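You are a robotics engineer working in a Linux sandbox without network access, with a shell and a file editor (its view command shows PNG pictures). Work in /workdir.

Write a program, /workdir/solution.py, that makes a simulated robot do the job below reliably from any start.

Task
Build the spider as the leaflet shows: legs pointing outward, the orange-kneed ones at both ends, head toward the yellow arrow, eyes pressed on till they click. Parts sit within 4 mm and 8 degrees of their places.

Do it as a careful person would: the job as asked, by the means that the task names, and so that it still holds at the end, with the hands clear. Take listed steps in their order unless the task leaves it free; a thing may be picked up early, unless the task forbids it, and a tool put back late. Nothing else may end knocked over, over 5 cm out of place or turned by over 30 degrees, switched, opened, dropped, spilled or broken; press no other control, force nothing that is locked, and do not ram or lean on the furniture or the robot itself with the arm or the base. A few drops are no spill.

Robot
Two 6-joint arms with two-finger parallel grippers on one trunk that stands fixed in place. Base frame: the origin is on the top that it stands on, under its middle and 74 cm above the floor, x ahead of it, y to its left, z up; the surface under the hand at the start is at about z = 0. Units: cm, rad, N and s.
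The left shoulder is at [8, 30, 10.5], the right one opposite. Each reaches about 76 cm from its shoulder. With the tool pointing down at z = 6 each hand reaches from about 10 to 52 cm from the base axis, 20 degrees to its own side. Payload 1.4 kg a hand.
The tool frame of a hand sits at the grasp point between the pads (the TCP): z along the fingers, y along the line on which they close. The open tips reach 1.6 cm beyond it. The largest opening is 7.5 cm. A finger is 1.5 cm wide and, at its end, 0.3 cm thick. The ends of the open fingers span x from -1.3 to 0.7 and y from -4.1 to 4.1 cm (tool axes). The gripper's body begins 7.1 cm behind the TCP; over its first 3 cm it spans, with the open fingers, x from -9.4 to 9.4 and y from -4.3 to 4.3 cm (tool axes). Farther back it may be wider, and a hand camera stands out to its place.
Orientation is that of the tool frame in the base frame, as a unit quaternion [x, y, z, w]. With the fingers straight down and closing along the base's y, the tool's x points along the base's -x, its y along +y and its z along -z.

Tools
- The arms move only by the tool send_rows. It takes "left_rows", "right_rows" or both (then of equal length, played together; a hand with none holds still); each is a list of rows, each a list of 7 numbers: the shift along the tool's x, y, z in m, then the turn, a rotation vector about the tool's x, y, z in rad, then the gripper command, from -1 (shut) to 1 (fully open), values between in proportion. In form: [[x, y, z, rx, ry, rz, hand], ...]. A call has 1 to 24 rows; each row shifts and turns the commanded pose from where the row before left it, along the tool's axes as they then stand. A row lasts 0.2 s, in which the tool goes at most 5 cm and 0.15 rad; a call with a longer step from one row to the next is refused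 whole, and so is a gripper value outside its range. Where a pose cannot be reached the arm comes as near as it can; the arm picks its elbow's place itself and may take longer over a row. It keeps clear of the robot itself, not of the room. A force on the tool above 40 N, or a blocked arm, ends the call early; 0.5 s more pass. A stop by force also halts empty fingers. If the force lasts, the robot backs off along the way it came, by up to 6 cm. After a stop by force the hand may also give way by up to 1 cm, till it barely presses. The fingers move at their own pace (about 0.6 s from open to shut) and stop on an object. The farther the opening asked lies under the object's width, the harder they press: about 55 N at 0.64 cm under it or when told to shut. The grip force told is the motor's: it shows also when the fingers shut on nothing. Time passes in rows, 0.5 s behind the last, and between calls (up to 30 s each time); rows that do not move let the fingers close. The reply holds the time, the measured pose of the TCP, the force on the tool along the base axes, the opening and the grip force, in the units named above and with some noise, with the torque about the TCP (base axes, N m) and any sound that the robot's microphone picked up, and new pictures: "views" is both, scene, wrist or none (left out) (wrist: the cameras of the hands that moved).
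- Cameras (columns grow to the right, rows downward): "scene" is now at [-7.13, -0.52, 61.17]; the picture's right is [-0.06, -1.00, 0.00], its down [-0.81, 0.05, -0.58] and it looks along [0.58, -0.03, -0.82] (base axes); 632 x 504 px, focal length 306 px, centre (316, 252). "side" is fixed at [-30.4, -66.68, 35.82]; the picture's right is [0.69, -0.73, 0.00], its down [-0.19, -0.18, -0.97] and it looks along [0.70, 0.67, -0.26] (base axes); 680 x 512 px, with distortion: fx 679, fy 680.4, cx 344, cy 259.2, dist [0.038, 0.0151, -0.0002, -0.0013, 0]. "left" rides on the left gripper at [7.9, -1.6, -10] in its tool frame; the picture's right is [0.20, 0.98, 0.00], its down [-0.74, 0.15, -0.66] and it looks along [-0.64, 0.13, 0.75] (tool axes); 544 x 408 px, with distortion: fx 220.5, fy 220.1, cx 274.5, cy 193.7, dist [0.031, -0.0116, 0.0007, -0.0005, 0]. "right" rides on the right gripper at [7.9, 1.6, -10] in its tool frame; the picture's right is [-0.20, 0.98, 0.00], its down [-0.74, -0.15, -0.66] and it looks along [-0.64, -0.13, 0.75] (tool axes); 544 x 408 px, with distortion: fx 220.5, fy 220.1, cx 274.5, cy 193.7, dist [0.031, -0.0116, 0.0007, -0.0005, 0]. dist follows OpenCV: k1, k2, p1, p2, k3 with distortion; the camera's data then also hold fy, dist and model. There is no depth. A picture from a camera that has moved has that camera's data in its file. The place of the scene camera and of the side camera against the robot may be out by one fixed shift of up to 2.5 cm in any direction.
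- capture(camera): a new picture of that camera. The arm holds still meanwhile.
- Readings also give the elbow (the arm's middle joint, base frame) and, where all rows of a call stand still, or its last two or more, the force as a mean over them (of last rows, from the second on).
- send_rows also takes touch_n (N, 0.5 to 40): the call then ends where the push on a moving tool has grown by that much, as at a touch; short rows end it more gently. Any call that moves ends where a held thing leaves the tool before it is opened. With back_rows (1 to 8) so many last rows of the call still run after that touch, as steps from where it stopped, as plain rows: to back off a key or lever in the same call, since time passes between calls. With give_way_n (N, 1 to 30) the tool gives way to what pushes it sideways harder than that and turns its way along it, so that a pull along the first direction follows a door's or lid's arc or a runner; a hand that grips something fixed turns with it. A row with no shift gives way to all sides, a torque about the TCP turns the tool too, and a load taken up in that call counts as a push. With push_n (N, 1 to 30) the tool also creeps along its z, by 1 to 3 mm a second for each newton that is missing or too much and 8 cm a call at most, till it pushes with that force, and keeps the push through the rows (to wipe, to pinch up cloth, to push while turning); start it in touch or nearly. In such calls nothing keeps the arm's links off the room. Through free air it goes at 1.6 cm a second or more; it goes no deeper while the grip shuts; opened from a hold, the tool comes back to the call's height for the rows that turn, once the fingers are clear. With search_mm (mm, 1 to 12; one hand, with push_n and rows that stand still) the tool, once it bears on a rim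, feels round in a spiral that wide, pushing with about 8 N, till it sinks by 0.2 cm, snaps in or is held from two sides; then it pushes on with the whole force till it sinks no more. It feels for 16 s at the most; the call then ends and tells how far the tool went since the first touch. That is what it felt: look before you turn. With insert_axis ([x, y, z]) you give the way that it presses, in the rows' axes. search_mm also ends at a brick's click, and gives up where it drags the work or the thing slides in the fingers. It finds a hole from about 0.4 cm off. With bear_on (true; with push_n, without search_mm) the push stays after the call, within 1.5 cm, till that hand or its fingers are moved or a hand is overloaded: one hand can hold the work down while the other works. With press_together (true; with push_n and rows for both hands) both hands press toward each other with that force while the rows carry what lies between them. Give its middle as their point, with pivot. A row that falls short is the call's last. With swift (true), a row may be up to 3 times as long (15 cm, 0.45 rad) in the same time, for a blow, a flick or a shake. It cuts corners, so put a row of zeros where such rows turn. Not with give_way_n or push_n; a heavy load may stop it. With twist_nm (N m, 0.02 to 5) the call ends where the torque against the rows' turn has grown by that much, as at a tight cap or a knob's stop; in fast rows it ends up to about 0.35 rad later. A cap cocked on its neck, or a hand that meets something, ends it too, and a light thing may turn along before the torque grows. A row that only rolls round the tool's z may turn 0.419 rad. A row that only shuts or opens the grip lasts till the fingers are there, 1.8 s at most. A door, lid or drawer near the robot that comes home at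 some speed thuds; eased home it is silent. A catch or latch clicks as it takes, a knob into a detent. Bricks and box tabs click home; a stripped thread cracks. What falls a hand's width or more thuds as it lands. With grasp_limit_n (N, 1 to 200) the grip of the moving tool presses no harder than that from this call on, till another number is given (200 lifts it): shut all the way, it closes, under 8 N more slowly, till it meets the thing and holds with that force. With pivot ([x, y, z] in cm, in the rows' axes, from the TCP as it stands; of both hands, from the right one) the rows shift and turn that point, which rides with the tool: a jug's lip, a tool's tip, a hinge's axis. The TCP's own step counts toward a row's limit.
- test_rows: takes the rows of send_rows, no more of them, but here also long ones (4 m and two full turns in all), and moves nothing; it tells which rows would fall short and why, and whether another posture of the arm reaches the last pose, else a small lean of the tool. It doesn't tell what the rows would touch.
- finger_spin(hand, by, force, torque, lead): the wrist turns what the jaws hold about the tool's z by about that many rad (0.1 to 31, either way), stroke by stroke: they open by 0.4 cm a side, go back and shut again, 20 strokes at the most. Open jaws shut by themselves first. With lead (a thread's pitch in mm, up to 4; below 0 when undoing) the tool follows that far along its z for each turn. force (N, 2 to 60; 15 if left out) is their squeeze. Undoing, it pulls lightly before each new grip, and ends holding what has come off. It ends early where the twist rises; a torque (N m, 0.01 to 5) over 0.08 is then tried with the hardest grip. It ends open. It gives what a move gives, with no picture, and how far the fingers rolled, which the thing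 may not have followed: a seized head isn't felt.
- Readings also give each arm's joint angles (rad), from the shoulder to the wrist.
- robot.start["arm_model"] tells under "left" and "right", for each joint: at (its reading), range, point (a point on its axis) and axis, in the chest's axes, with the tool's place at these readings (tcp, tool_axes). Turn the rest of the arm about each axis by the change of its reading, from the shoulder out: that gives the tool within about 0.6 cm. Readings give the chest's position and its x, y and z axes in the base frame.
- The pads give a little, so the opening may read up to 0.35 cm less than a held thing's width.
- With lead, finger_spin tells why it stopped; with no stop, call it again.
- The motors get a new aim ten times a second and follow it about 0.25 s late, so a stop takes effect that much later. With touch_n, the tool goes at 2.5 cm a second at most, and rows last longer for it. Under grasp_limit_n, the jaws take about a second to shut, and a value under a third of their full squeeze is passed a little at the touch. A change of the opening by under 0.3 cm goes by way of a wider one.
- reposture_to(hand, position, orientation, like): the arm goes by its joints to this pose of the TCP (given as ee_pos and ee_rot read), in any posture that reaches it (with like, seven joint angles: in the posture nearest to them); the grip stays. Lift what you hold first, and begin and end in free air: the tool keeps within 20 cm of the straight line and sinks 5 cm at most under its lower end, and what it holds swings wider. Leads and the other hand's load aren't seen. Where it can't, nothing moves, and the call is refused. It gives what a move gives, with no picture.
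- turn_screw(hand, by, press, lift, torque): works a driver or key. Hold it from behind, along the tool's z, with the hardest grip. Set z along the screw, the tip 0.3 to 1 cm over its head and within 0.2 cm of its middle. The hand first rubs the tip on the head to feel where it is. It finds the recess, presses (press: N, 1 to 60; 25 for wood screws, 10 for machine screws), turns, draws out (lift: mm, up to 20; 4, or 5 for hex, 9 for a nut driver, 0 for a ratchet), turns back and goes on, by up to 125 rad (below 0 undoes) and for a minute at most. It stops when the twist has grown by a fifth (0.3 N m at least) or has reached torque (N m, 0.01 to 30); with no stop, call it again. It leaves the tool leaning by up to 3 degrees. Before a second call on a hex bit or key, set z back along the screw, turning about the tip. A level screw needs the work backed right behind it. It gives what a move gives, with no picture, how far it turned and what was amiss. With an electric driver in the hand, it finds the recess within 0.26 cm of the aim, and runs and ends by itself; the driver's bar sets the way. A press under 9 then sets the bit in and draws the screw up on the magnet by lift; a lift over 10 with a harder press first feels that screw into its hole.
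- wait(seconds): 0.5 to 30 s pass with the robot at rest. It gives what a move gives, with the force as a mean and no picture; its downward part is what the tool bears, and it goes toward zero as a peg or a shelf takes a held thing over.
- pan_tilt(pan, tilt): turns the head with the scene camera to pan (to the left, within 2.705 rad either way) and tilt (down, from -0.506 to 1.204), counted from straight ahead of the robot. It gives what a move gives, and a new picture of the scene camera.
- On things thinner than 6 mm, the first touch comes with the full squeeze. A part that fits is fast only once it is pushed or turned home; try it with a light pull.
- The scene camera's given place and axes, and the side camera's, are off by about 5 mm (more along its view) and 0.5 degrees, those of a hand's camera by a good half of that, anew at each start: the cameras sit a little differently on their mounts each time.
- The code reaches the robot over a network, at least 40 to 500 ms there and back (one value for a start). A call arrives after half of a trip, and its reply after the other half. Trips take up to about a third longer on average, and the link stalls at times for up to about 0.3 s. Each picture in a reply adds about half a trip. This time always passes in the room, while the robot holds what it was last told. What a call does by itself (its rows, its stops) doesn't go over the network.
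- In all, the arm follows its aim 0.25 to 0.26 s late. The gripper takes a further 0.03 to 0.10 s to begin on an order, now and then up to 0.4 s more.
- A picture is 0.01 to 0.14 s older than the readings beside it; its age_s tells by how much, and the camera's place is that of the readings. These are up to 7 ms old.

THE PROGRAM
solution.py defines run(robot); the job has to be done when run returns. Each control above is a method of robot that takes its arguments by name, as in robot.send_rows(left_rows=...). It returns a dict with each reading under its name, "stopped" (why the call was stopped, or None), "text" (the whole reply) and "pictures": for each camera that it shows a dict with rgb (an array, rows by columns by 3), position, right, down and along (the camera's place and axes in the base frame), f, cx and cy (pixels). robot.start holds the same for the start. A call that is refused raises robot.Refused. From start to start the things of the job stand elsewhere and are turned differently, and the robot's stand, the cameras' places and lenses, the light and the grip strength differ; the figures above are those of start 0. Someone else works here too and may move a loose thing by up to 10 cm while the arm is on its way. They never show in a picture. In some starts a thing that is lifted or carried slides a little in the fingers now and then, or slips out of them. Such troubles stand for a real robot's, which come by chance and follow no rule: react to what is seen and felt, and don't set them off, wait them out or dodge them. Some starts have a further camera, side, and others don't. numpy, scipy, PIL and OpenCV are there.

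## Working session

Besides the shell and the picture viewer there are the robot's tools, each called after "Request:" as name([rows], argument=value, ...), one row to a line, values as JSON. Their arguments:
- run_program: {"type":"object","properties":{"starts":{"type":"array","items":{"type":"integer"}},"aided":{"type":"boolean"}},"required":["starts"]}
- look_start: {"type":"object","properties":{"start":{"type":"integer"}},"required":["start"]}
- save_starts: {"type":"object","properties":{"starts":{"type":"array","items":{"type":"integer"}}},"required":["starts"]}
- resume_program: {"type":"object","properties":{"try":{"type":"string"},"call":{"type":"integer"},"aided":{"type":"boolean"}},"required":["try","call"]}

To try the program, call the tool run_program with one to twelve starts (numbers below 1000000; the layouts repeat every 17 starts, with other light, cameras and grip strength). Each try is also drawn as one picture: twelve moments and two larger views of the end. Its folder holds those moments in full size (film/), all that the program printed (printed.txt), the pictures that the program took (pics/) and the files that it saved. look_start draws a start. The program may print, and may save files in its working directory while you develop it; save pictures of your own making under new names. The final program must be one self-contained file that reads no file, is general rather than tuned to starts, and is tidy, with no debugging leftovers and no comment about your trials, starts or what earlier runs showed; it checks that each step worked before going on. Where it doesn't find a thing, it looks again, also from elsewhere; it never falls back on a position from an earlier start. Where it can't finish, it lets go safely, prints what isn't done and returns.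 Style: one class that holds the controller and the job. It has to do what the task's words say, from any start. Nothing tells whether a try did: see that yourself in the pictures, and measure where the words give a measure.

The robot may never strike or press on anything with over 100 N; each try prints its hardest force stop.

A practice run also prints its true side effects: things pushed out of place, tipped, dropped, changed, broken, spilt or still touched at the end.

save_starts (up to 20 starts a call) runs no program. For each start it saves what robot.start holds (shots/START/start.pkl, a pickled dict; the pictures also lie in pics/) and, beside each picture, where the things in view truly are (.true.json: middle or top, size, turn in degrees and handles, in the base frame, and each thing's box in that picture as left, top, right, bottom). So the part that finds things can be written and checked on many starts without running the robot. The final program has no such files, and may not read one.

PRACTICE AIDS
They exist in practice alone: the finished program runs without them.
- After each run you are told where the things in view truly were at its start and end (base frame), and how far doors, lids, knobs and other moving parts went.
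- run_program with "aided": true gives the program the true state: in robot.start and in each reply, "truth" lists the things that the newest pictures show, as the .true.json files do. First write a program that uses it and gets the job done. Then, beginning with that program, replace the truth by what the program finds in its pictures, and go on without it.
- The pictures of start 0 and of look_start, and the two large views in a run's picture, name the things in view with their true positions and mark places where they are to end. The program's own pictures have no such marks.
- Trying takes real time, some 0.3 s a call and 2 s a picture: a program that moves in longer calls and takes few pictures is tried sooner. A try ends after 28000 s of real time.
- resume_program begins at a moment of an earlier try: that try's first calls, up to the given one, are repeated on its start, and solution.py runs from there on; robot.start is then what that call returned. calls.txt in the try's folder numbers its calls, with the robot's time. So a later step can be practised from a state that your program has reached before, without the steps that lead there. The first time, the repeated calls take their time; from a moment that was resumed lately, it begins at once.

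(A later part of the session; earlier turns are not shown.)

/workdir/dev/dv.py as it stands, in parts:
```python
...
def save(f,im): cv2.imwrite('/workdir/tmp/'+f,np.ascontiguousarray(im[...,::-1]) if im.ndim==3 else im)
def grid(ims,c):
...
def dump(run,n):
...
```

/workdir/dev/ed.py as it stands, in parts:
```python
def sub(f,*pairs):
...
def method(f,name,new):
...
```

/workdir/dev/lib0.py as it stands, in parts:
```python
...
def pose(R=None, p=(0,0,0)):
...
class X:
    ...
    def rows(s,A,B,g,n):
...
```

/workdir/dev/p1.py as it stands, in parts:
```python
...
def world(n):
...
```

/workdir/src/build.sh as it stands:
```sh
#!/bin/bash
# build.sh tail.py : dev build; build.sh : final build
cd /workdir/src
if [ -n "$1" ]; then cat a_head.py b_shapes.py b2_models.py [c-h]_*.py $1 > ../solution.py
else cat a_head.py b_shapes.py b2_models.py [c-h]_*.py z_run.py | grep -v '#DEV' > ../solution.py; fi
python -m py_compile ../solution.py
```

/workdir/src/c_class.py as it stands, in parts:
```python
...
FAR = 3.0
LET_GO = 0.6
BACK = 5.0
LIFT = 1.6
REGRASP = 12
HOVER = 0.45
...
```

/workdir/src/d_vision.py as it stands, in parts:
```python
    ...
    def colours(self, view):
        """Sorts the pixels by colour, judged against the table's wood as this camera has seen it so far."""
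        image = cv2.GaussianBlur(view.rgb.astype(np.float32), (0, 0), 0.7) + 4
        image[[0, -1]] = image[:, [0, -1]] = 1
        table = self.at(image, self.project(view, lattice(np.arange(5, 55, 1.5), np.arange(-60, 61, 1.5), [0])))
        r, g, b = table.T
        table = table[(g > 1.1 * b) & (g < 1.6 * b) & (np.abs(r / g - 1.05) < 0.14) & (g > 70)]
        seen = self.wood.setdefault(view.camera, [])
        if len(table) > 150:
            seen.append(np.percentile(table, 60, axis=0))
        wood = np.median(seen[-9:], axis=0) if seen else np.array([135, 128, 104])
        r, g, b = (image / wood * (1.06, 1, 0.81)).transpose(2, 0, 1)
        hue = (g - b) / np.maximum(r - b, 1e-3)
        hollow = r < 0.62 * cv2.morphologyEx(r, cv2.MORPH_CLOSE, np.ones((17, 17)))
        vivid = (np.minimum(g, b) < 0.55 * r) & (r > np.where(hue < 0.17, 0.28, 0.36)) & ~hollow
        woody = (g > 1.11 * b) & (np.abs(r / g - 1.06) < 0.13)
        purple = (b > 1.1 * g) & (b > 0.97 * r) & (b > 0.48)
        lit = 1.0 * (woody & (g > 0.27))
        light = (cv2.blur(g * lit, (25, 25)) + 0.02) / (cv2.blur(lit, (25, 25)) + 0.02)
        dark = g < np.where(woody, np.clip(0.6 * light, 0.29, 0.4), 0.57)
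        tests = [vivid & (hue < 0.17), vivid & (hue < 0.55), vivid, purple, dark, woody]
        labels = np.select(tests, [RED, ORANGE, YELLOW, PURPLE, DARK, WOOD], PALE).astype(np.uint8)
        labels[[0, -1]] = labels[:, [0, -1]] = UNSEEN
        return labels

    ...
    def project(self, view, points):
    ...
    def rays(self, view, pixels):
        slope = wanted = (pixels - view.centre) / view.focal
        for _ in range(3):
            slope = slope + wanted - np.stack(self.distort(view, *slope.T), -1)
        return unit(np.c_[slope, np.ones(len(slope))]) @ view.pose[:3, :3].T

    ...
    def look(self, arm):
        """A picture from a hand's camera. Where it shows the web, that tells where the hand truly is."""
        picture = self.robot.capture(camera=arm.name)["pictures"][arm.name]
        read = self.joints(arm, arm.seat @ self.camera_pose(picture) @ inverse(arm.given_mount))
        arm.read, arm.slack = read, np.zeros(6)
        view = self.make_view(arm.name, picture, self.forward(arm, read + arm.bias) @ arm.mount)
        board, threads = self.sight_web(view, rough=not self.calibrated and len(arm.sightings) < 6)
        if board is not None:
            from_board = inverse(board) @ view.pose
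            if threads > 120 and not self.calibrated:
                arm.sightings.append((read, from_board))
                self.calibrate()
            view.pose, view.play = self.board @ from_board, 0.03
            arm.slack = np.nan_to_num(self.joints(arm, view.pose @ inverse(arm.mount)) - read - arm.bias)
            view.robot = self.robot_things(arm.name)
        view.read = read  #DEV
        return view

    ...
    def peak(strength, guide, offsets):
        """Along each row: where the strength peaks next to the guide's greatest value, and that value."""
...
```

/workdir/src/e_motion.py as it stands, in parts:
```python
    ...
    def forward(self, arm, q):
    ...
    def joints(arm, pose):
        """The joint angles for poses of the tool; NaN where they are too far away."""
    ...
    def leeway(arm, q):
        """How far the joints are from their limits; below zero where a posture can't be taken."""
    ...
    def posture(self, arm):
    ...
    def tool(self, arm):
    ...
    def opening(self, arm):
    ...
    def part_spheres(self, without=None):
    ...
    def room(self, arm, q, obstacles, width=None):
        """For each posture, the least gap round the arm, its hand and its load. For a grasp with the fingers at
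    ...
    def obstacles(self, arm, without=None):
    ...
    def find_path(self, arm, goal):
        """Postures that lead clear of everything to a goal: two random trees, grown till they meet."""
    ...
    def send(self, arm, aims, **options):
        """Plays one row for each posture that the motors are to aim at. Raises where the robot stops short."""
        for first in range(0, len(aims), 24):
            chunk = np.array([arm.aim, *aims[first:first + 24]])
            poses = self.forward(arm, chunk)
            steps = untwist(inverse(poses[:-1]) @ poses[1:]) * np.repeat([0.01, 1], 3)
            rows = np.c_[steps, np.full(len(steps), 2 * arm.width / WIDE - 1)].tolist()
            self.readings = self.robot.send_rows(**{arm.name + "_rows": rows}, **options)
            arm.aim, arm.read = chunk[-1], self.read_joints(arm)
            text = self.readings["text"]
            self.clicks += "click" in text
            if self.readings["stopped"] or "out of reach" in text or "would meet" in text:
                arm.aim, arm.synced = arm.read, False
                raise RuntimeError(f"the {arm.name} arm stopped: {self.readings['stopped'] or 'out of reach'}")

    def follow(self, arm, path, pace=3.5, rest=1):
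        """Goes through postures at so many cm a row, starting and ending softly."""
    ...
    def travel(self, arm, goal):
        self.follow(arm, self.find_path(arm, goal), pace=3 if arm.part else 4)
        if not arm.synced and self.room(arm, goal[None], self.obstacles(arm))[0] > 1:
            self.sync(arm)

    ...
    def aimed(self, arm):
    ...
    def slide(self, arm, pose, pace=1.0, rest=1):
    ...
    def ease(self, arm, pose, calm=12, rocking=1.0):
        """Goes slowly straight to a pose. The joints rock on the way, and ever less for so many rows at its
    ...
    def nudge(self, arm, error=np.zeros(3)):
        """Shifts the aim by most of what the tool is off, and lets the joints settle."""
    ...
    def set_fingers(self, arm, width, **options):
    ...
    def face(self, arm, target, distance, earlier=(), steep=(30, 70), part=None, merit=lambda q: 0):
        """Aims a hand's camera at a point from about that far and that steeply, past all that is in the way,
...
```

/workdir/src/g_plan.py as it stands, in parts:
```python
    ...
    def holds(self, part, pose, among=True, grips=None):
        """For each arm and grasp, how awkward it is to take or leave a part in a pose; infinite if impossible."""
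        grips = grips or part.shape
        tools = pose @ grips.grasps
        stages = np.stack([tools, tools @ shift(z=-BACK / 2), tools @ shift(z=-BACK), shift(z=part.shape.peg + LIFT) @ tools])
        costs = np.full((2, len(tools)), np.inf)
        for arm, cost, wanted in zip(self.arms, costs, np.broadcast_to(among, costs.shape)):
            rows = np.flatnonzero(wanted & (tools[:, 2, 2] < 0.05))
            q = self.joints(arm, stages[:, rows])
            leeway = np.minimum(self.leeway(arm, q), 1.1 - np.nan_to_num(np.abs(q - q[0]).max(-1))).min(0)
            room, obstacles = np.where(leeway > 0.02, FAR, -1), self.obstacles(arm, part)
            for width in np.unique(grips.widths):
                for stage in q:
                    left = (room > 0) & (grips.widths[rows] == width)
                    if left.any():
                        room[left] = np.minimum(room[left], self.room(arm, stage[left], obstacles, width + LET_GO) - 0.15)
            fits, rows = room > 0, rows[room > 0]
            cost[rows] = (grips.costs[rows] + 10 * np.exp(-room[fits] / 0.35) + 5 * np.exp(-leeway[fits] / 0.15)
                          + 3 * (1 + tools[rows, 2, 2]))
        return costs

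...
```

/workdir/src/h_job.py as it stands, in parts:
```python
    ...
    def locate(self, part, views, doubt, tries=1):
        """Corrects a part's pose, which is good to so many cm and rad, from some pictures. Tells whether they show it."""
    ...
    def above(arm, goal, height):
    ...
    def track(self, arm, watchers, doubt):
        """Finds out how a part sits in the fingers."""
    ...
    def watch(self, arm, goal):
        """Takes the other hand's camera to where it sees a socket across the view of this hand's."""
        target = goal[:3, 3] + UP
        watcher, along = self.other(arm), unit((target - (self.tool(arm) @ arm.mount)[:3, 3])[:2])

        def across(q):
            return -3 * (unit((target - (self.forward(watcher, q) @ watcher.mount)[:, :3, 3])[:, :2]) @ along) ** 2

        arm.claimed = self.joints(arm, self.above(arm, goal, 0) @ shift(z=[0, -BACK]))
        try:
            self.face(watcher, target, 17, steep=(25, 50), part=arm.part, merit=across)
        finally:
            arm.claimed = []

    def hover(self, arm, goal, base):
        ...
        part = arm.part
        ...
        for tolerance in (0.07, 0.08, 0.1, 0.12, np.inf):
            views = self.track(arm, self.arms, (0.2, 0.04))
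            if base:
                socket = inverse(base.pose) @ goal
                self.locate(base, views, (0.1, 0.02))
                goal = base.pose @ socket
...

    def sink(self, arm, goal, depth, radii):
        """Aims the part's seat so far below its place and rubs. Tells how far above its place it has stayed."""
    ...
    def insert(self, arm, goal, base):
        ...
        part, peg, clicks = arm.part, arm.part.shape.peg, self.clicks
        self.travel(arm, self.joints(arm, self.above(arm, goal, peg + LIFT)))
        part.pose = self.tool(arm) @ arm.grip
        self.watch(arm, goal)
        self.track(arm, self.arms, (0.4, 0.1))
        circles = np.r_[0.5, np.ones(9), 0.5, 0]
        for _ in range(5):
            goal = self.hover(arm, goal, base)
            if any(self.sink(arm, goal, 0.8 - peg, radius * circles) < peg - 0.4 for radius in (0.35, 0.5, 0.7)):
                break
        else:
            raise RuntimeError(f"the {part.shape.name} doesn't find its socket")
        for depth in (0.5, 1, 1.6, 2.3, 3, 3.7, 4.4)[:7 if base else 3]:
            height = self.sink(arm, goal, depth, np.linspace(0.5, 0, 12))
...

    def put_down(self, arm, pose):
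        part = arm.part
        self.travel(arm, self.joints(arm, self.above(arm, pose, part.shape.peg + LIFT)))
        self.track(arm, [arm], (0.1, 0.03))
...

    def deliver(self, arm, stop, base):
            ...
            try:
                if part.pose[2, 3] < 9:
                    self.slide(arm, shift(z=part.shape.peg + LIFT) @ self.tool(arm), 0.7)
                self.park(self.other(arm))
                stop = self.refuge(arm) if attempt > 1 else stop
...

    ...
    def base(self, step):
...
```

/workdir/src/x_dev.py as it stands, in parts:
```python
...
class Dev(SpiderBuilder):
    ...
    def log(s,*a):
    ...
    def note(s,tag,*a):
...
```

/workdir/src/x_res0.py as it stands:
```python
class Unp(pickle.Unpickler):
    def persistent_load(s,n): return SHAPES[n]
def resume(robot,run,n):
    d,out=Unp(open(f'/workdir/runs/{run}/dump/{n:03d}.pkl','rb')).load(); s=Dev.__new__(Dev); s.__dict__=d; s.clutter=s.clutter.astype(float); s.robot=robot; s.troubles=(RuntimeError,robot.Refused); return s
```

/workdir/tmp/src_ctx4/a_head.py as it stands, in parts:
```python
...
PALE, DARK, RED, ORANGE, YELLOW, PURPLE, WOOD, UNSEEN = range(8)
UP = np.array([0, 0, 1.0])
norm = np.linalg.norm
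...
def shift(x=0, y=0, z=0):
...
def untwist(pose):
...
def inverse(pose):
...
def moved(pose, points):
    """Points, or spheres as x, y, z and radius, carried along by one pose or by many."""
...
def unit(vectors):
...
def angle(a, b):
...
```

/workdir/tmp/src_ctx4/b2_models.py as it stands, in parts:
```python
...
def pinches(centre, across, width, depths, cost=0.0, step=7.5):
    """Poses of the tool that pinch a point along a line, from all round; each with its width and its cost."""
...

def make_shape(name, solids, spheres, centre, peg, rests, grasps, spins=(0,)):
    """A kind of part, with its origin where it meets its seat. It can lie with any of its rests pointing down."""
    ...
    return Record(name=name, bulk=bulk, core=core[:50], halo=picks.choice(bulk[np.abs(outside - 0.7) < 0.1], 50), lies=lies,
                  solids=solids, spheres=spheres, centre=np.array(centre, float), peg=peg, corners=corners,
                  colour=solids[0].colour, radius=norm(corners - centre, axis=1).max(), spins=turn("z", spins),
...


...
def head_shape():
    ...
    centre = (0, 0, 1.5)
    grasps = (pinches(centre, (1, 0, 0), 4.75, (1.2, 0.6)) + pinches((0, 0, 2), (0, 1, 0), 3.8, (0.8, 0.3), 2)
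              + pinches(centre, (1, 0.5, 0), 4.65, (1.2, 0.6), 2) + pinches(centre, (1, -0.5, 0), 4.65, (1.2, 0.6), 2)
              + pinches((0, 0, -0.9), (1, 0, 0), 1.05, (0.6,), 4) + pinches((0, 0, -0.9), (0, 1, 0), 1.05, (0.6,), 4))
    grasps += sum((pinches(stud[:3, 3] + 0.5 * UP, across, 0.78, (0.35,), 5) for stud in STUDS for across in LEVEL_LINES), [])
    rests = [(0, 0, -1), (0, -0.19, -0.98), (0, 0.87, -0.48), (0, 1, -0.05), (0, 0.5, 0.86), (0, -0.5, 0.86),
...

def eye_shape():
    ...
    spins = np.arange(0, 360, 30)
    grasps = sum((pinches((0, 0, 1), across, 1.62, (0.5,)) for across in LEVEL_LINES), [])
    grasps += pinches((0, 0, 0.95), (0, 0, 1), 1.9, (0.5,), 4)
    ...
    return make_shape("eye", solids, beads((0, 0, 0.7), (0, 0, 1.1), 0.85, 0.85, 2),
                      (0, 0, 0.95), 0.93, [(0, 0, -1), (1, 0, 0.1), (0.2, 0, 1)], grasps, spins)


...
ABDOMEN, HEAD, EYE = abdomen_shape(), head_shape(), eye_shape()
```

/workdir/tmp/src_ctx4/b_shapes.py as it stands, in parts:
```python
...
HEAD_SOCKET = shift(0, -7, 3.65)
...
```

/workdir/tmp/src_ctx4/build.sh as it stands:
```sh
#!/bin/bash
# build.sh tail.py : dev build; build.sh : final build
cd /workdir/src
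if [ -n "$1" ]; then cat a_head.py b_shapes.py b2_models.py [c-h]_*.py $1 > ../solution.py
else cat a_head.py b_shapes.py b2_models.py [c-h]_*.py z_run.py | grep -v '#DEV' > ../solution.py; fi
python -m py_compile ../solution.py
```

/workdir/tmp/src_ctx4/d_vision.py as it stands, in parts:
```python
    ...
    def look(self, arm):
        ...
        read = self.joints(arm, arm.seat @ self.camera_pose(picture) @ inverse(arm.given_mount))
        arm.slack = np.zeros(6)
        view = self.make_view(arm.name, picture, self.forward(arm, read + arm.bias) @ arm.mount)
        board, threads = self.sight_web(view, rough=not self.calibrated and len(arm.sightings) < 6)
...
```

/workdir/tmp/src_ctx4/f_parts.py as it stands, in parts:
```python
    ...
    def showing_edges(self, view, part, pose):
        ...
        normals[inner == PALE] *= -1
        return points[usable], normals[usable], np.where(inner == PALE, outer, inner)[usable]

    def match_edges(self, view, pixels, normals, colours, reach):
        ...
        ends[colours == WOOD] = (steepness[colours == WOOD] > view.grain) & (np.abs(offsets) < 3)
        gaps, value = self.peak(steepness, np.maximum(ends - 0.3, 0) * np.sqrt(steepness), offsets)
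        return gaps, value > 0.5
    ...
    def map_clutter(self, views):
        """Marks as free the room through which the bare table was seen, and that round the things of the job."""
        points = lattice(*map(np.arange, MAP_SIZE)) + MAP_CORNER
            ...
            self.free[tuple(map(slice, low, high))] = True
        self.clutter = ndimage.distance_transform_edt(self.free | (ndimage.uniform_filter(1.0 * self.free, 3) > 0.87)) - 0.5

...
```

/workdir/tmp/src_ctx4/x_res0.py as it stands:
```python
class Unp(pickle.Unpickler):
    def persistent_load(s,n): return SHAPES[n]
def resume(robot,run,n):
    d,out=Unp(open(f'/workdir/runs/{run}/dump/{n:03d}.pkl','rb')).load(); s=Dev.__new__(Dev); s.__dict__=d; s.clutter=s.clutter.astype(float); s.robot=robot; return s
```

```bash
cd /workdir/src; cat >> x_res0.py <<'EOF'
def crop(s,v,c,r,n=260):
    z=np.array(c)-v.pose[:3,3]; d=norm(z); z/=d; a=unit(np.cross(z,[0,0,1.])); b=np.cross(z,a)
    g=np.linspace(-r,r,n); X=np.array(c)+g[None,:,None]*a+g[:,None,None]*b
    uv=s.project(v,X).astype('f4'); im=cv2.remap(v.rgb,uv[...,0],uv[...,1],cv2.INTER_CUBIC)
    return (255*(im/255.)**.6).astype('u1')
FILM=[]
def snap(s,c,r,arms=None):
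    keep=[(a.slack,a.read) for a in s.arms]
    FILM.append(np.vstack([crop(s,s.look(a),c,r) for a in arms or s.arms])); F=FILM+[FILM[0]*0]*(-len(FILM)%5)
    cv2.imwrite('strip.png',np.vstack([np.hstack(F[i:i+5]) for i in range(0,len(F),5)])[...,::-1])
    for a,k in zip(s.arms,keep): a.slack,a.read=k
def grasp_of(s,arm,part):
    g=inverse(part.pose)@s.aimed(arm)@shift(z=BACK); return part.shape.grasps[norm(untwist(inverse(g)@part.shape.grasps)*np.repeat([1,5],3),axis=1).argmin()]
EOF
cat x_dev.py x_res0.py - > x_t.py <<'EOF'
def run(robot):
    s=resume(robot,'019_start11',84); arm=s.arms[0]; part=[p for p in s.parts if p.shape is HEAD][0]; g=grasp_of(s,arm,part)
    s.locate(part,[s.look(arm)],(.12,.02),4); c=moved(part.pose,(0,0,2.5))[0]
    s.face(s.arms[1],c,13,steep=(15,30),part=part); snap(s,c,3)
    s.ease(arm,part.pose@g); snap(s,c,3)
    for _ in range(2):
        e=(part.pose@g-s.tool(arm))[:3,3]; s.log(e); s.nudge(arm,e); snap(s,c,3)
    s.log((part.pose@g-s.tool(arm))[:3,3])
    s.set_fingers(arm,0); snap(s,c,3); s.log(s.opening(arm))
EOF
./build.sh x_t.py
```

```text
(no output)
```

Request:
resume_program(try="019_start11", call=544)

```text
start 11: the program ran to its end; ended at 1216 s after 16 calls; force stops 0; side effects: spider head is still touched; picture: runs/020_start11/film.png
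truly, at the start (base frame, cm): web board middle [32.0, 2.0, 2.6], turned 87.0 degrees; long spider leg middle [38.3, -29.0, 6.1], turned 22.0 degrees; long spider leg middle [36.7, -25.1, 6.1], turned 22.0 degrees; short spider leg middle [38.6, -33.4, 5.5], turned 22.0 degrees; short spider leg middle [33.9, -21.7, 5.5], turned 22.0 degrees; short spider leg middle [43.8, 22.2, 5.5], turned 0.0 degrees; short spider leg middle [43.8, 30.6, 5.5], turned 0.0 degrees; long spider leg middle [45.1, 26.4, 6.1], turned 0.0 degrees; long spider leg middle [45.1, 34.8, 6.1], turned 0.0 degrees; spider abdomen middle [26.9, -43.3, 3.6], turned -4.0 degrees; spider head middle [32.7, 32.3, 3.8], turned 167.0 degrees; spider eye middle [23.8, 25.7, 2.2], turned -111.0 degrees; spider eye middle [31.7, 22.0, 2.2], turned -94.0 degrees; parts stand middle [38.5, 28.5, 2.4], turned -90.0 degrees; parts stand middle [31.4, -29.5, 2.4], turned -68.0 degrees; yellow plug middle [34.2, -47.8, 0.7], turned -162.0 degrees
truly, at the end (base frame, cm): web board middle [32.0, 2.1, 2.6], turned 87.0 degrees; long spider leg middle [40.5, 7.3, 6.5], turned 35.0 degrees; long spider leg middle [24.2, 8.3, 6.5], turned 138.0 degrees; short spider leg middle [35.0, 9.0, 5.9], turned 70.0 degrees; short spider leg middle [29.9, 9.3, 5.9], turned 103.0 degrees; short spider leg middle [34.1, -5.1, 5.9], turned -77.0 degrees; short spider leg middle [29.1, -4.8, 5.9], turned -110.0 degrees; long spider leg middle [39.9, -4.0, 6.5], turned -41.0 degrees; long spider leg middle [23.5, -3.0, 6.5], turned -146.0 degrees; spider abdomen middle [21.8, 2.7, 5.4], turned 87.0 degrees; spider head middle [32.8, 32.3, 3.0], turned 136.0 degrees; spider eye middle [23.8, 25.7, 2.2], turned -111.0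 degrees; spider eye middle [31.7, 22.0, 2.2], turned -94.0 degrees; parts stand middle [38.5, 28.5, 2.4], turned -90.0 degrees; leaflet middle [66.7, 0.7, 13.3], turned -90.0 degrees
truly, parts that move: brown prop box lid flap turns from 90 (shut) to 0 (open) degrees: 0 at the start, 0 to 0 on the way, 0 at the end
```

```bash
cd /workdir; cat runs/020_start11/log.txt
```

```text
1191      #1 locate head 0.69 [0.03] [-0.    0.1  -0.12 -0.52  0.32 -0.97]
1203 [-0.14 -0.1  -0.23]
1208 [-0.28 -0.06 -0.17]
1212 [-0.27 -0.04 -0.14]
1215 0.0
```

View /workdir/runs/020_start11/strip.png

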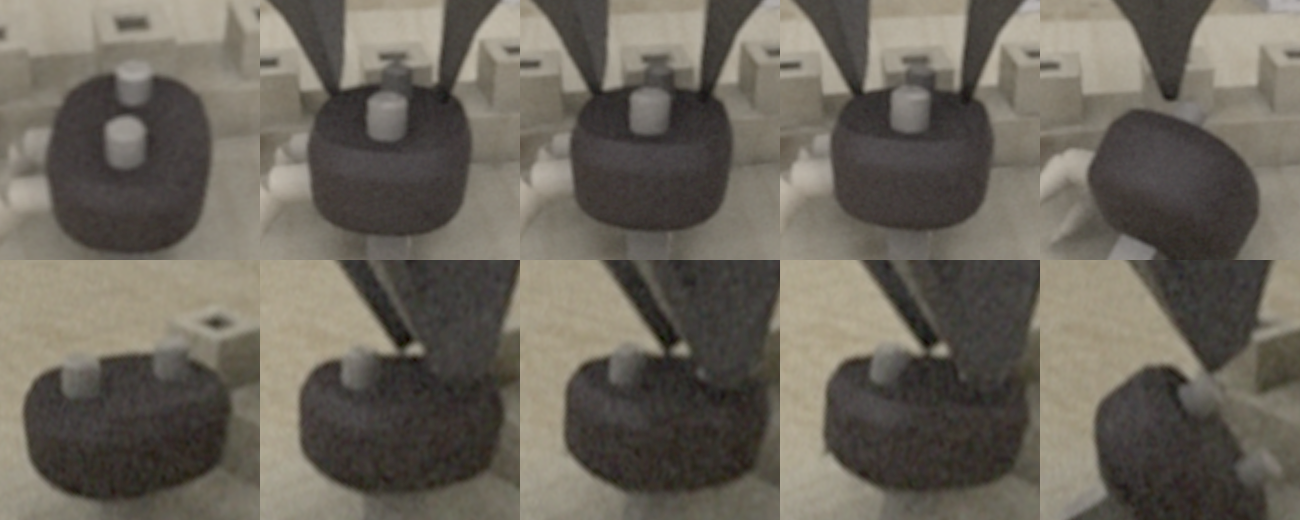

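```bash
cd /workdir/dev; ../src/build.sh x_dev.py; cat > p6.py <<'EOF'
from p1 import *
for n in map(int,sys.argv[1:]):
    s=world(n); s.parts=[Record(shape=st.shape,pose=s.board@st.socket) for st in s.steps[:9]]; p=Record(shape=HEAD,pose=s.board@HEAD_SOCKET)
    T=p.pose@HEAD.grasps
    for arm in s.arms[:1]:
        q=s.joints(arm,np.stack([T,T@shift(z=-2.5),T@shift(z=-5),shift(z=1.6)@T,shift(z=3.2)@T])); L=s.leeway(arm,q); ok=np.flatnonzero((L[0]>-.05)&(T[:,2,2]<.05)&(HEAD.widths>2))
        for i in ok:
            R=np.array([s.room(arm,q[k,i][None],s.obstacles(arm,p),HEAD.widths[i]+(.6 if k<3 else 0))[0] for k in range(5)])
            if R.min()>-.45: print(n,arm.name,HEAD.widths[i],'z',HEAD.grasps[i,:3,2],'x',HEAD.grasps[i,:3,0],'room',R,'lee %.2f'%L[:,i].min())
EOF
python p6.py 0 11 9 | tr -s ' '
```

```text
0 left 4.75 z [ 0. 0.61 -0.79] x [-0. 0.79 0.61] room [0.74 1.53 1.93 0.85 0.7 ] lee -0.05
0 left 4.75 z [ 0. 0.71 -0.71] x [-0. 0.71 0.71] room [0.92 1.82 0.12 1.15 0.83] lee -0.03
0 left 4.75 z [-0. 0.87 -0.5 ] x [-0. -0.5 -0.87] room [-0.04 1.54 2.08 0.32 0.34] lee 0.39
0 left 4.75 z [-0. 0.87 -0.5 ] x [-0. -0.5 -0.87] room [0.36 1.84 1.63 0.63 0.81] lee 0.39
0 left 4.75 z [-0. 0.79 -0.61] x [-0. -0.61 -0.79] room [-0.25 1.42 2.82 0.36 0.72] lee 0.53
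0 left 3.8 z [ 0.5 0. -0.87] x [-0.87 0. -0.5 ] room [-0.24 -0.28 0.93 0.59 1.45] lee 0.51
0 left 3.8 z [ 0.38 0. -0.92] x [-0.92 0. -0.38] room [0.03 0.22 1.38 0.75 1.52] lee 0.41
0 left 3.8 z [ 0.38 0. -0.92] x [-0.92 0. -0.38] room [0.09 0.37 1.86 0.84 1.7 ] lee 0.39
0 left 3.8 z [ 0.26 0. -0.97] x [-0.97 0. -0.26] room [-0.21 0.77 1.96 0.63 1.81] lee 0.28
0 left 3.8 z [ 0.26 0. -0.97] x [-0.97 0. -0.26] room [0.07 0.89 2.45 1.05 1.92] lee 0.26
0 left 3.8 z [ 0.13 0. -0.99] x [-0.99 0. -0.13] room [-0.34 1.65 3. 0.5 1.91] lee 0.13
11 left 3.8 z [-0.5 -0. -0.87] x [ 0.87 -0. -0.5 ] room [-0.25 -0.3 0.9 0.59 1.45] lee 0.34
11 left 3.8 z [-0.38 -0. -0.92] x [ 0.92 -0. -0.38] room [0.02 0.21 1.37 0.75 1.51] lee 0.24
11 left 3.8 z [-0.38 -0. -0.92] x [ 0.92 -0. -0.38] room [0.08 0.36 1.86 0.84 1.7 ] lee 0.22
11 left 3.8 z [-0.26 -0. -0.97] x [ 0.97 -0. -0.26] room [-0.21 0.77 1.95 0.64 1.81] lee 0.10
11 left 3.8 z [-0.26 -0. -0.97] x [ 0.97 -0. -0.26] room [0.08 0.88 2.44 1.05 1.92] lee 0.08
11 left 3.8 z [-0.13 -0. -0.99] x [ 0.99 -0. -0.13] room [-0.34 1.64 3. 0.5 1.91] lee -0.08
9 left 4.75 z [-0. 0.87 -0.5 ] x [-0. -0.5 -0.87] room [-0.04 1.54 2.74 0.32 0.34] lee 0.08
9 left 4.75 z [-0. 0.87 -0.5 ] x [-0. -0.5 -0.87] room [0.36 1.84 2.31 0.63 0.81] lee 0.08
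9 left 4.75 z [-0. 0.79 -0.61] x [-0. -0.61 -0.79] room [-0.25 1.42 1.61 0.36 0.72] lee 0.21
9 left 3.8 z [ 0.26 0. -0.97] x [-0.97 0. -0.26] room [-0.21 0.77 1.96 0.63 1.81] lee -0.06
9 left 3.8 z [ 0.26 0. -0.97] x [-0.97 0. -0.26] room [0.07 0.89 2.45 1.05 1.92] lee -0.06
9 left 3.8 z [ 0.13 0. -0.99] x [-0.99 0. -0.13] room [-0.34 1.65 3. 0.5 1.91] lee 0.05
9 left 3.8 z [-0.5 -0. -0.87] x [ 0.87 -0. -0.5 ] room [-0.25 -0.3 0.9 0.59 1.45] lee 0.17
9 left 3.8 z [-0.38 -0. -0.92] x [ 0.92 -0. -0.38] room [0.02 0.21 1.37 0.75 1.51] lee 0.20
9 left 3.8 z [-0.38 -0. -0.92] x [ 0.92 -0. -0.38] room [0.08 0.36 1.86 0.84 1.7 ] lee 0.18
9 left 3.8 z [-0.26 -0. -0.97] x [ 0.97 -0. -0.26] room [-0.21 0.77 1.95 0.64 1.81] lee 0.18
9 left 3.8 z [-0.26 -0. -0.97] x [ 0.97 -0. -0.26] room [0.08 0.88 2.44 1.05 1.92] lee 0.16
9 left 3.8 z [-0.13 -0. -0.99] x [ 0.99 -0. -0.13] room [-0.34 1.64 3. 0.5 1.91] lee 0.14/workdir/solution.py:778: RuntimeWarning: invalid value encountered in cast
  cells = np.clip(np.rint(flat[:, :3] - MAP_CORNER).astype(int), 0, MAP_SIZE - 1)
```

```bash
cd /workdir/dev; grep -h "MOVE head\|grip" ../runs/019_start0/log.txt | tail -7 | tr -s ' '; grep -m2 -A1 "TROUBLE no hand" ../runs/019_start13/log.txt; cat > p7.py <<'EOF'
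from dv import *
s,_=dump(sys.argv[1],sys.argv[2]); p=[p for p in s.parts if p.shape.name==sys.argv[3] and all(x.part is not p for x in s.steps)][int(sys.argv[4]) if len(sys.argv)>4 else 0]
T=p.pose@p.shape.grasps; print(moved(p.pose,p.shape.centre),angle(p.pose[:3,2],UP),np.isfinite(s.holds(p,p.pose)).sum(1))
for arm in s.arms:
    q=s.joints(arm,np.stack([T,T@shift(z=-5),shift(z=3)@T])); L=s.leeway(arm,q); ok=np.flatnonzero((L[0]>0)&(T[:,2,2]<.05)); R=[]
    for i in ok:
        m=np.min; got=[]
        np.min=lambda a,**k:(got.append(np.ravel(a)),m(a,**k))[1]
        s.room(arm,q[0,i][None],s.obstacles(arm,p),p.shape.widths[i]+.6); np.min=m; R.append(got[-1])
    print(arm.name,len(ok),'own offaxis body fing fixed tips')
    for k in np.argsort([-r.min() for r in R])[:5]: i=ok[k]; print(p.shape.widths[i],R[k],L[:,i],np.degrees(q[0,i]).round())
im=np.hstack([np.clip(s.clutter[::-1,::-1,z]*40+20,0,255).astype('u1')[:,30:170] for z in (1,4)]); im=cv2.cvtColor(im,cv2.COLOR_GRAY2RGB)
for x,y,_,_ in s.part_spheres(): im[int(round(64-x)),int(round(69-y))]=(255,0,0)
save('a.png',cv2.resize(im,None,fx=4,fy=4,interpolation=cv2.INTER_NEAREST))
EOF
python p7.py 019_start11 3 abdomen;  python p7.py 019_start13 3 abdomen
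```

```text
1028 grip 0.0 0.78
1083 MOVE head left cost 35.4 w3.8 [28.37 34.6 2.72] tilt 54 > [36.66 42.48 1.38] tool 14>14 False
1113 grip 3.7 3.8
1168 MOVE head left cost 16.7 w0.8 [37.02 42.04 1.62] tilt 54 > [27.65 1.71 3.65] tool 19>37 True
1188 grip 0.65 0.78
1291 grip 1.54 1.62
1426 grip 1.54 1.62
305 TROUBLE no hand can bring the abdomen to its place
305      #3 trouble
305 TROUBLE no hand can bring the abdomen to its place
305      #4 trouble
[[ 27.52 -44.47   4.78]] 0.0 [0 4]
left 0 own offaxis body fing fixed tips
right 265 own offaxis body fing fixed tips
5.7 [7.05 8.47 1.91 3.   0.9  4.05] [0.17 0.28 0.28] [-25. -37. 143.  34.  25.  71.]
5.7 [7.82 9.03 3.   3.   0.83 4.53] [0.21 0.31 0.32] [-33. -36. 141.  36.  13.  65.]
5.7 [6.16 8.59 3.   3.   0.83 4.05] [ 0.01 -0.02  0.01] [ -28.  -34.  140.   44.   -4. -110.]
5.7 [6.4  8.36 3.   3.   0.57 4.05] [0.13 0.17 0.13] [ -19.  -35.  143.   40.    7. -103.]
5.7 [6.53 8.38 0.17 3.   0.68 4.05] [0.15 0.27 0.25] [-17. -36. 145.  33.  38.  77.]
[[ 36.87 -45.38   4.83]] 0.0 [0 0]
left 0 own offaxis body fing fixed tips
right 153 own offaxis body fing fixed tips
5.7 [12.85 21.58 -1.   -0.05 -1.12  5.45] [0.43 0.35 0.43] [ -2.   7. 125.   9.  55.  -6.]
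5.7 [12.81 21.86  0.99  0.63 -1.12  6.82] [0.6  0.6  0.67] [ -8.   3. 119.  25.  42.   6.]
5.7 [12.79 19.89  0.92  0.63 -1.12  6.82] [0.45 0.47 0.52] [ -7.  -0. 127.  10.  43.   1.]
5.7 [13.17 18.02  1.    0.62 -1.17  6.82] [0.3  0.29 0.37] [ -6.  -2. 136.  -6.  43.  -6.]
5.7 [13.08 23.68 -0.56  0.32 -1.34  5.44] [0.44 0.39 0.44] [ -2.  11. 115.  27.  55.   3.]
```

View /workdir/tmp/a.png

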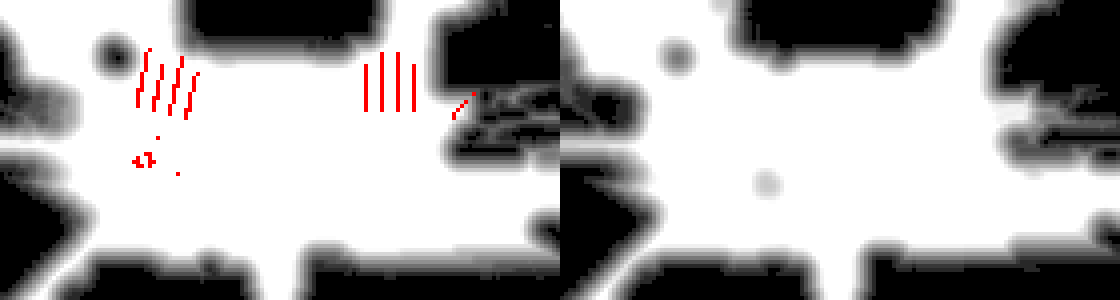

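```bash
cd /workdir/dev; python - <<'EOF'
from dv import *
s,(V,p)=dump('019_start13',2); s2,(V2,p)=dump('019_start11',2)
save('a.png',cv2.resize(grid([v.rgb for v in V+V2],3),None,fx=.8,fy=.8))
s,_=dump('019_start13',3)
for z in (5,7,9,10): print(z); print('\n'.join(''.join('.' if s.free[x+10,y+100,z] else '#' for y in range(-34,-62,-1)) for x in range(46,25,-2)))
EOF
```

```text
5
........####################
........####......##########
..................#######...
............................
..........................##
......................#....#
............................
............................
...................#########
............................
............................
7
.......#####################
.......#####......##########
..................#######.##
..................##########
............................
.......................#####
............................
............................
............................
............................
..............##............
9
.......#####################
.......#####################
..................##########
..................##########
..................##########
............................
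..................##########
.........................###
............................
.................#######....
............................
10
.......#####################
......######################
...........########.########
......##...#################
......####.#################
........###..##.......#.####
.............###...##.......
............................
....................##......
..........###......#########
............................
```

View /workdir/tmp/a.png

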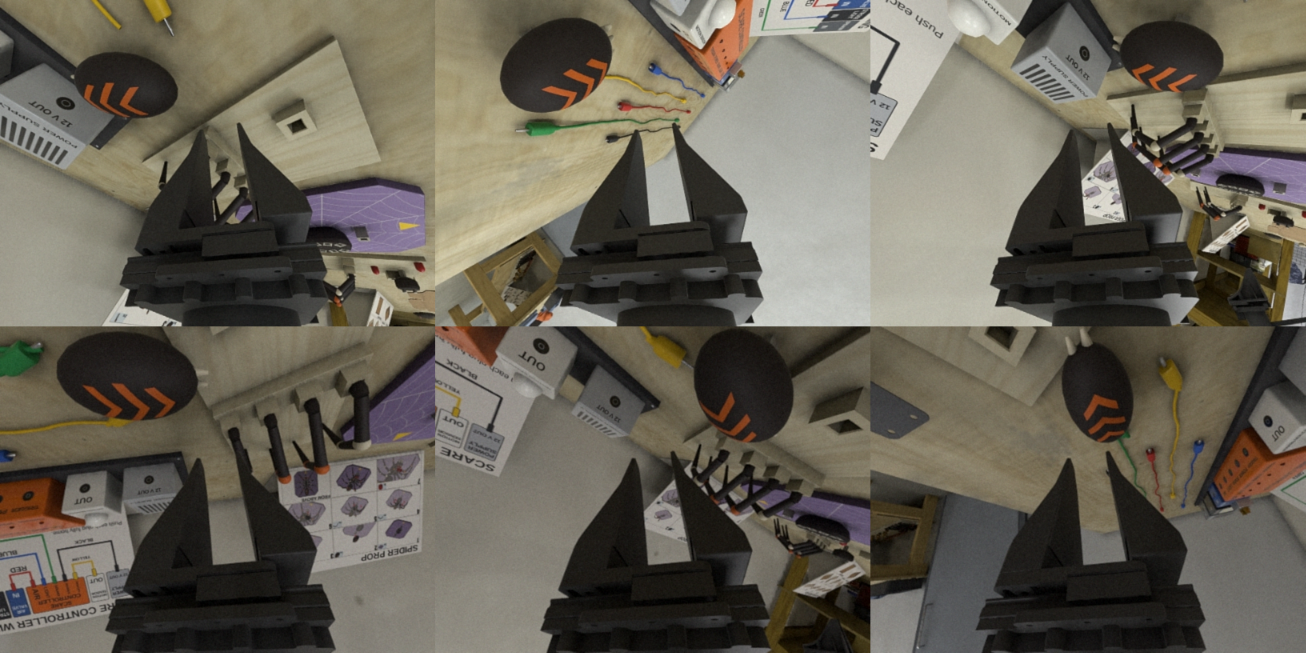

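```bash
cd /workdir/dev; python - <<'EOF'
from ed import *
sub('d_vision.py',
'''        tests = [vivid & (hue < 0.17), vivid''','''        red = vivid & (hue < 0.17)
        red |= (cv2.dilate(red.astype(np.uint8), np.ones((15, 15))) > 0) & (r > 1.75 * g) & (hue < 0.17)
        tests = [red, vivid''',
'        arm.read, arm.slack = read, np.zeros(6)\n','        arm.read = read\n',
'self.forward(arm, read + arm.bias) @ arm.mount)\n        board, threads','self.tool(arm) @ arm.mount)\n        board, threads')
sub('e_motion.py',
'''        self.follow(arm, self.find_path(arm, goal), pace''','''        arm.slack = np.zeros(6)
        self.follow(arm, self.find_path(arm, goal), pace''',
'''self.clicks += "click" in text''','''self.clicks += "click" in text or "snap" in text''')
sub('f_parts.py',
'''        self.clutter = ndimage''','''        self.free = np.logical_or.accumulate(self.free, axis=2)
        self.clutter = ndimage''',
'"""Marks as free the room through which the bare table was seen, and that round the things of the job."""',
'"""Marks as free the room through which the bare table was seen, that round the things of the job, and all above."""',
'np.where(inner == PALE, outer, inner)[usable]','np.where((inner == PALE) & (outer != DARK), outer, inner)[usable]',
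'''        gaps, value = self.peak(steepness,''','''        rise = ndimage.gaussian_filter1d(np.log(profile[..., 1] + 10), 1.4, axis=1, order=1)
        ends[colours == PALE] = ((rise > 0.03) & (steepness > view.grain))[colours == PALE]
        gaps, value = self.peak(steepness,''')
sub('b2_models.py',
'def make_shape(name, solids, spheres, centre, peg, rests, grasps, spins=(0,)):','def make_shape(name, solids, spheres, centre, peg, rests, grasps, spins=(0,), lift=3.2):',
'peg=peg, corners','peg=peg, lift=lift, corners',
'pinches((0, 0, 2), (0, 1, 0), 3.8, (0.8, 0.3), 2)','pinches((0, 0, 2), (0, 1, 0), 3.8, (0.45,))',
'pinches(stud[:3, 3] + 0.5 * UP, across, 0.78, (0.35,), 5)','pinches(stud[:3, 3] + 0.65 * UP, across, 0.78, (0.35,), 25)',
'pinches((0, 0, 1), across, 1.62, (0.5,))','pinches((0, 0, 1.05), across, 1.62, (0.45,))',
'grasps, spins)\n','grasps, spins, lift=5.2)\n')
sub('g_plan.py','shift(z=part.shape.peg + LIFT) @ tools','shift(z=part.shape.lift) @ tools',
'np.where(leeway > 0.02, FAR, -1)','np.where(leeway > 0, FAR, -1)',
'left = (room > 0) &','left = (room > -0.1) &','width + LET_GO) - 0.15)','width + LET_GO))',
'fits, rows = room > 0, rows[room > 0]','fits, rows = room > -0.1, rows[room > -0.1]','10 * np.exp(-room[fits] / 0.35)','15 * np.exp(-room[fits] / 0.35)')
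sub('c_class.py','LIFT = 1.6\n','')
method('h_job.py','hover','''
    def hover(self, arm, goal):
        """Holds the part in the hand just over its socket."""
        peg = arm.part.shape.peg
        wanted, tip = shift(z=peg + HOVER) @ goal, (0, 0, 0 if arm.part.shape is EYE else -peg)
        self.ease(arm, wanted @ inverse(arm.grip))
        for tolerance in (0.07, 0.08, 0.1, 0.12):
            self.look(arm)
            error = (moved(wanted, tip) - moved(self.tool(arm) @ arm.grip, tip))[0]
            self.note("hover", error)  #DEV
            if norm(error[:2]) < tolerance:
                return
            self.nudge(arm, error)
''')
sub('h_job.py',
'''        self.travel(arm, self.joints(arm, self.above(arm, goal, peg + LIFT)))
        part.pose = self.tool(arm) @ arm.grip
        self.watch(arm, goal)
        self.track(arm, self.arms, (0.4, 0.1))
        circles = np.r_[0.5, np.ones(9), 0.5, 0]
        for _ in range(5):
            goal = self.hover(arm, goal, base)
            if any(self.sink(arm, goal, 0.8 - peg, radius * circles) < peg - 0.4 for radius in (0.35, 0.5, 0.7)):
                break
''','''        self.travel(arm, self.joints(arm, self.above(arm, goal, part.shape.lift)))
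        part.pose = self.tool(arm) @ arm.grip
        self.watch(arm, goal)
        circles = np.r_[0.5, np.ones(9), 0.5, 0]
        for _ in range(5):
            views = self.track(arm, self.arms, (0.3, 0.06))
            if base:
                socket = inverse(base.pose) @ goal
                self.locate(base, views, (0.1, 0.02))
                goal = base.pose @ socket
            self.hover(arm, goal)
            if any(self.sink(arm, goal, 0.8 - peg, radius * circles) < peg - 0.4 for radius in (0.35, 0.5, 0.7)):
                break
            self.slide(arm, shift(z=1.5) @ self.aimed(arm), 0.5, rest=0)
            self.ease(arm, self.above(arm, goal, part.shape.lift), calm=6)
''',
'for depth in (0.5, 1, 1.6, 2.3, 3, 3.7, 4.4)[:7 if base else 3]:','for depth in (0.5, 1, 1.6):',
'''        self.track(arm, self.arms, (0.2, 0.04))
        self.note("seated", untwist(inverse(goal) @ part.pose) * np.repeat([1, 57.3], 3))  #DEV
''','''        part.pose = goal
''',
'self.above(arm, pose, part.shape.peg + LIFT)','self.above(arm, pose, part.shape.lift)',
'''                if part.pose[2, 3] < 9:
                    self.slide(arm, shift(z=part.shape.peg + LIFT) @ self.tool(arm), 0.7)
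''','''                if self.room(arm, self.posture(arm)[None], self.obstacles(arm))[0] < 0.7:
                    self.slide(arm, shift(z=3) @ self.tool(arm), 0.7)
''',
'''        for _ in range(2):
            error = (part.pose @ move.grasp - self.tool(arm))[:3, 3]''','''        for _ in range(3):
            error = (part.pose @ move.grasp - self.tool(arm))[:3, 3]''')
EOF
../src/build.sh x_dev.py; REFIT=1 python w1.py 019_start5 2.6 74 100 80 70; (python p1.py 0 1 2 3 4 5 6 7 8 & python p1.py 9 10 11 12 13 14 15 16; wait) 2>&1 | sed -E 's/ [ls][LR][0-9]\([0-9>]*\)//g'
```

```text
74 0.6065573770491803 [[18, 26], [16, 21]] [ 0.38 -0.06  0.2   0.85 -3.04  3.62]
100 0.484375 [[16, 24], [10, 27]] [ 0.12 -0.09  0.08 -1.73  0.34 -6.31]
80 0.6129032258064516 [[49, 75], [54, 66]] [ 0.06 -0.    0.04 -0.02 -0.15  0.04]
70 0.6204819277108434 [[55, 78], [57, 77]] [-0.04 -0.03 -0.01  0.19  0.1   0.12]
0 aR5(31>31) hL14(22>22)w3.8 eL3(30>30) eL8(15>15) 3s
1 aR20(17>17).. aR3(23>23) hL37(15>7)w4.7.. hL14(25>22)w3.8 eL3(30>30) eL21(15>15) 12s
9 aL4(15>15) sL18(26>26) lL23(56>56) lL24(46>46).. hL59(8>8)w4.8.. hL32(37>25)w4.8.. hL14(27>60)w4.8 eL5(45>45) eL18(30>30) 19s
2 aR15(22>23).. aL2(38>38) hL16(22>22)w3.8 eL3(30>30) eR6(23>23) 6s
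10 aL19(52>52).. aR1(30>30) hL45(15>48)w4.8.. hL31(10>36)w4.8.. hL11(1>60)w4.8 eL5(45>45) eR7(23>23) 21s
11 aR1(17>17) hL14(23>23)w3.8 eL7(15>15) eL4(30>30) 3s
12 FAIL abdomen hL17(22>22)w3.8 eL3(30>30) eL14(45>45) 12s
13 aR1(30>30) hL31(8>8)w4.8.. hL14(22>22)w3.8 eL3(30>30) eL7(15>15) 12s
3 aR18(0>0).. aR3(30>30) hL70(28>28)w1.1.. hL34(9>22)w3.8.. hL18(31>22)w3.8 eL3(30>30) eL52(28>28).. eL28(32>67) 70s
14 aR5(15>15) FAIL head eL12(22>22) eL11(30>30) 28s
4 aR15(15>15).. aL1(30>30) hL14(22>22)w3.8 eL8(30>30) eL29(7>7) 11s
5 aR2(30>30) hL13(22>22)w3.8 eL3(30>30) eL7(15>15) 3s
15 aR16(15>15).. aL2(38>38) hL14(22>22)w3.8 eL3(30>30) eL41(28>28).. eL18(28>67) 12s
6 aR3(21>21) hL32(7>13)w3.8.. hL16(25>22)w3.8 eL3(30>30) eL6(15>15) 10s
16 aR9(17>17) hL29(15>19)w3.8.. hL14(41>30)w4.8 eL3(30>30) eL35(2>2).. eL19(28>67) 16s
7 aR4(21>21) hL47(45>18)w4.8.. hL26(35>9)w4.8.. hL11(1>60)w4.8 eL5(30>30) eL51(11>11).. eR40(41>32).. eR22(28>67) 63s
8 aR18(0>0).. aR1(30>30) hL14(38>38)w4.8 eL3(30>30) eL39(8>8).. eR4(30>30) 12s
```

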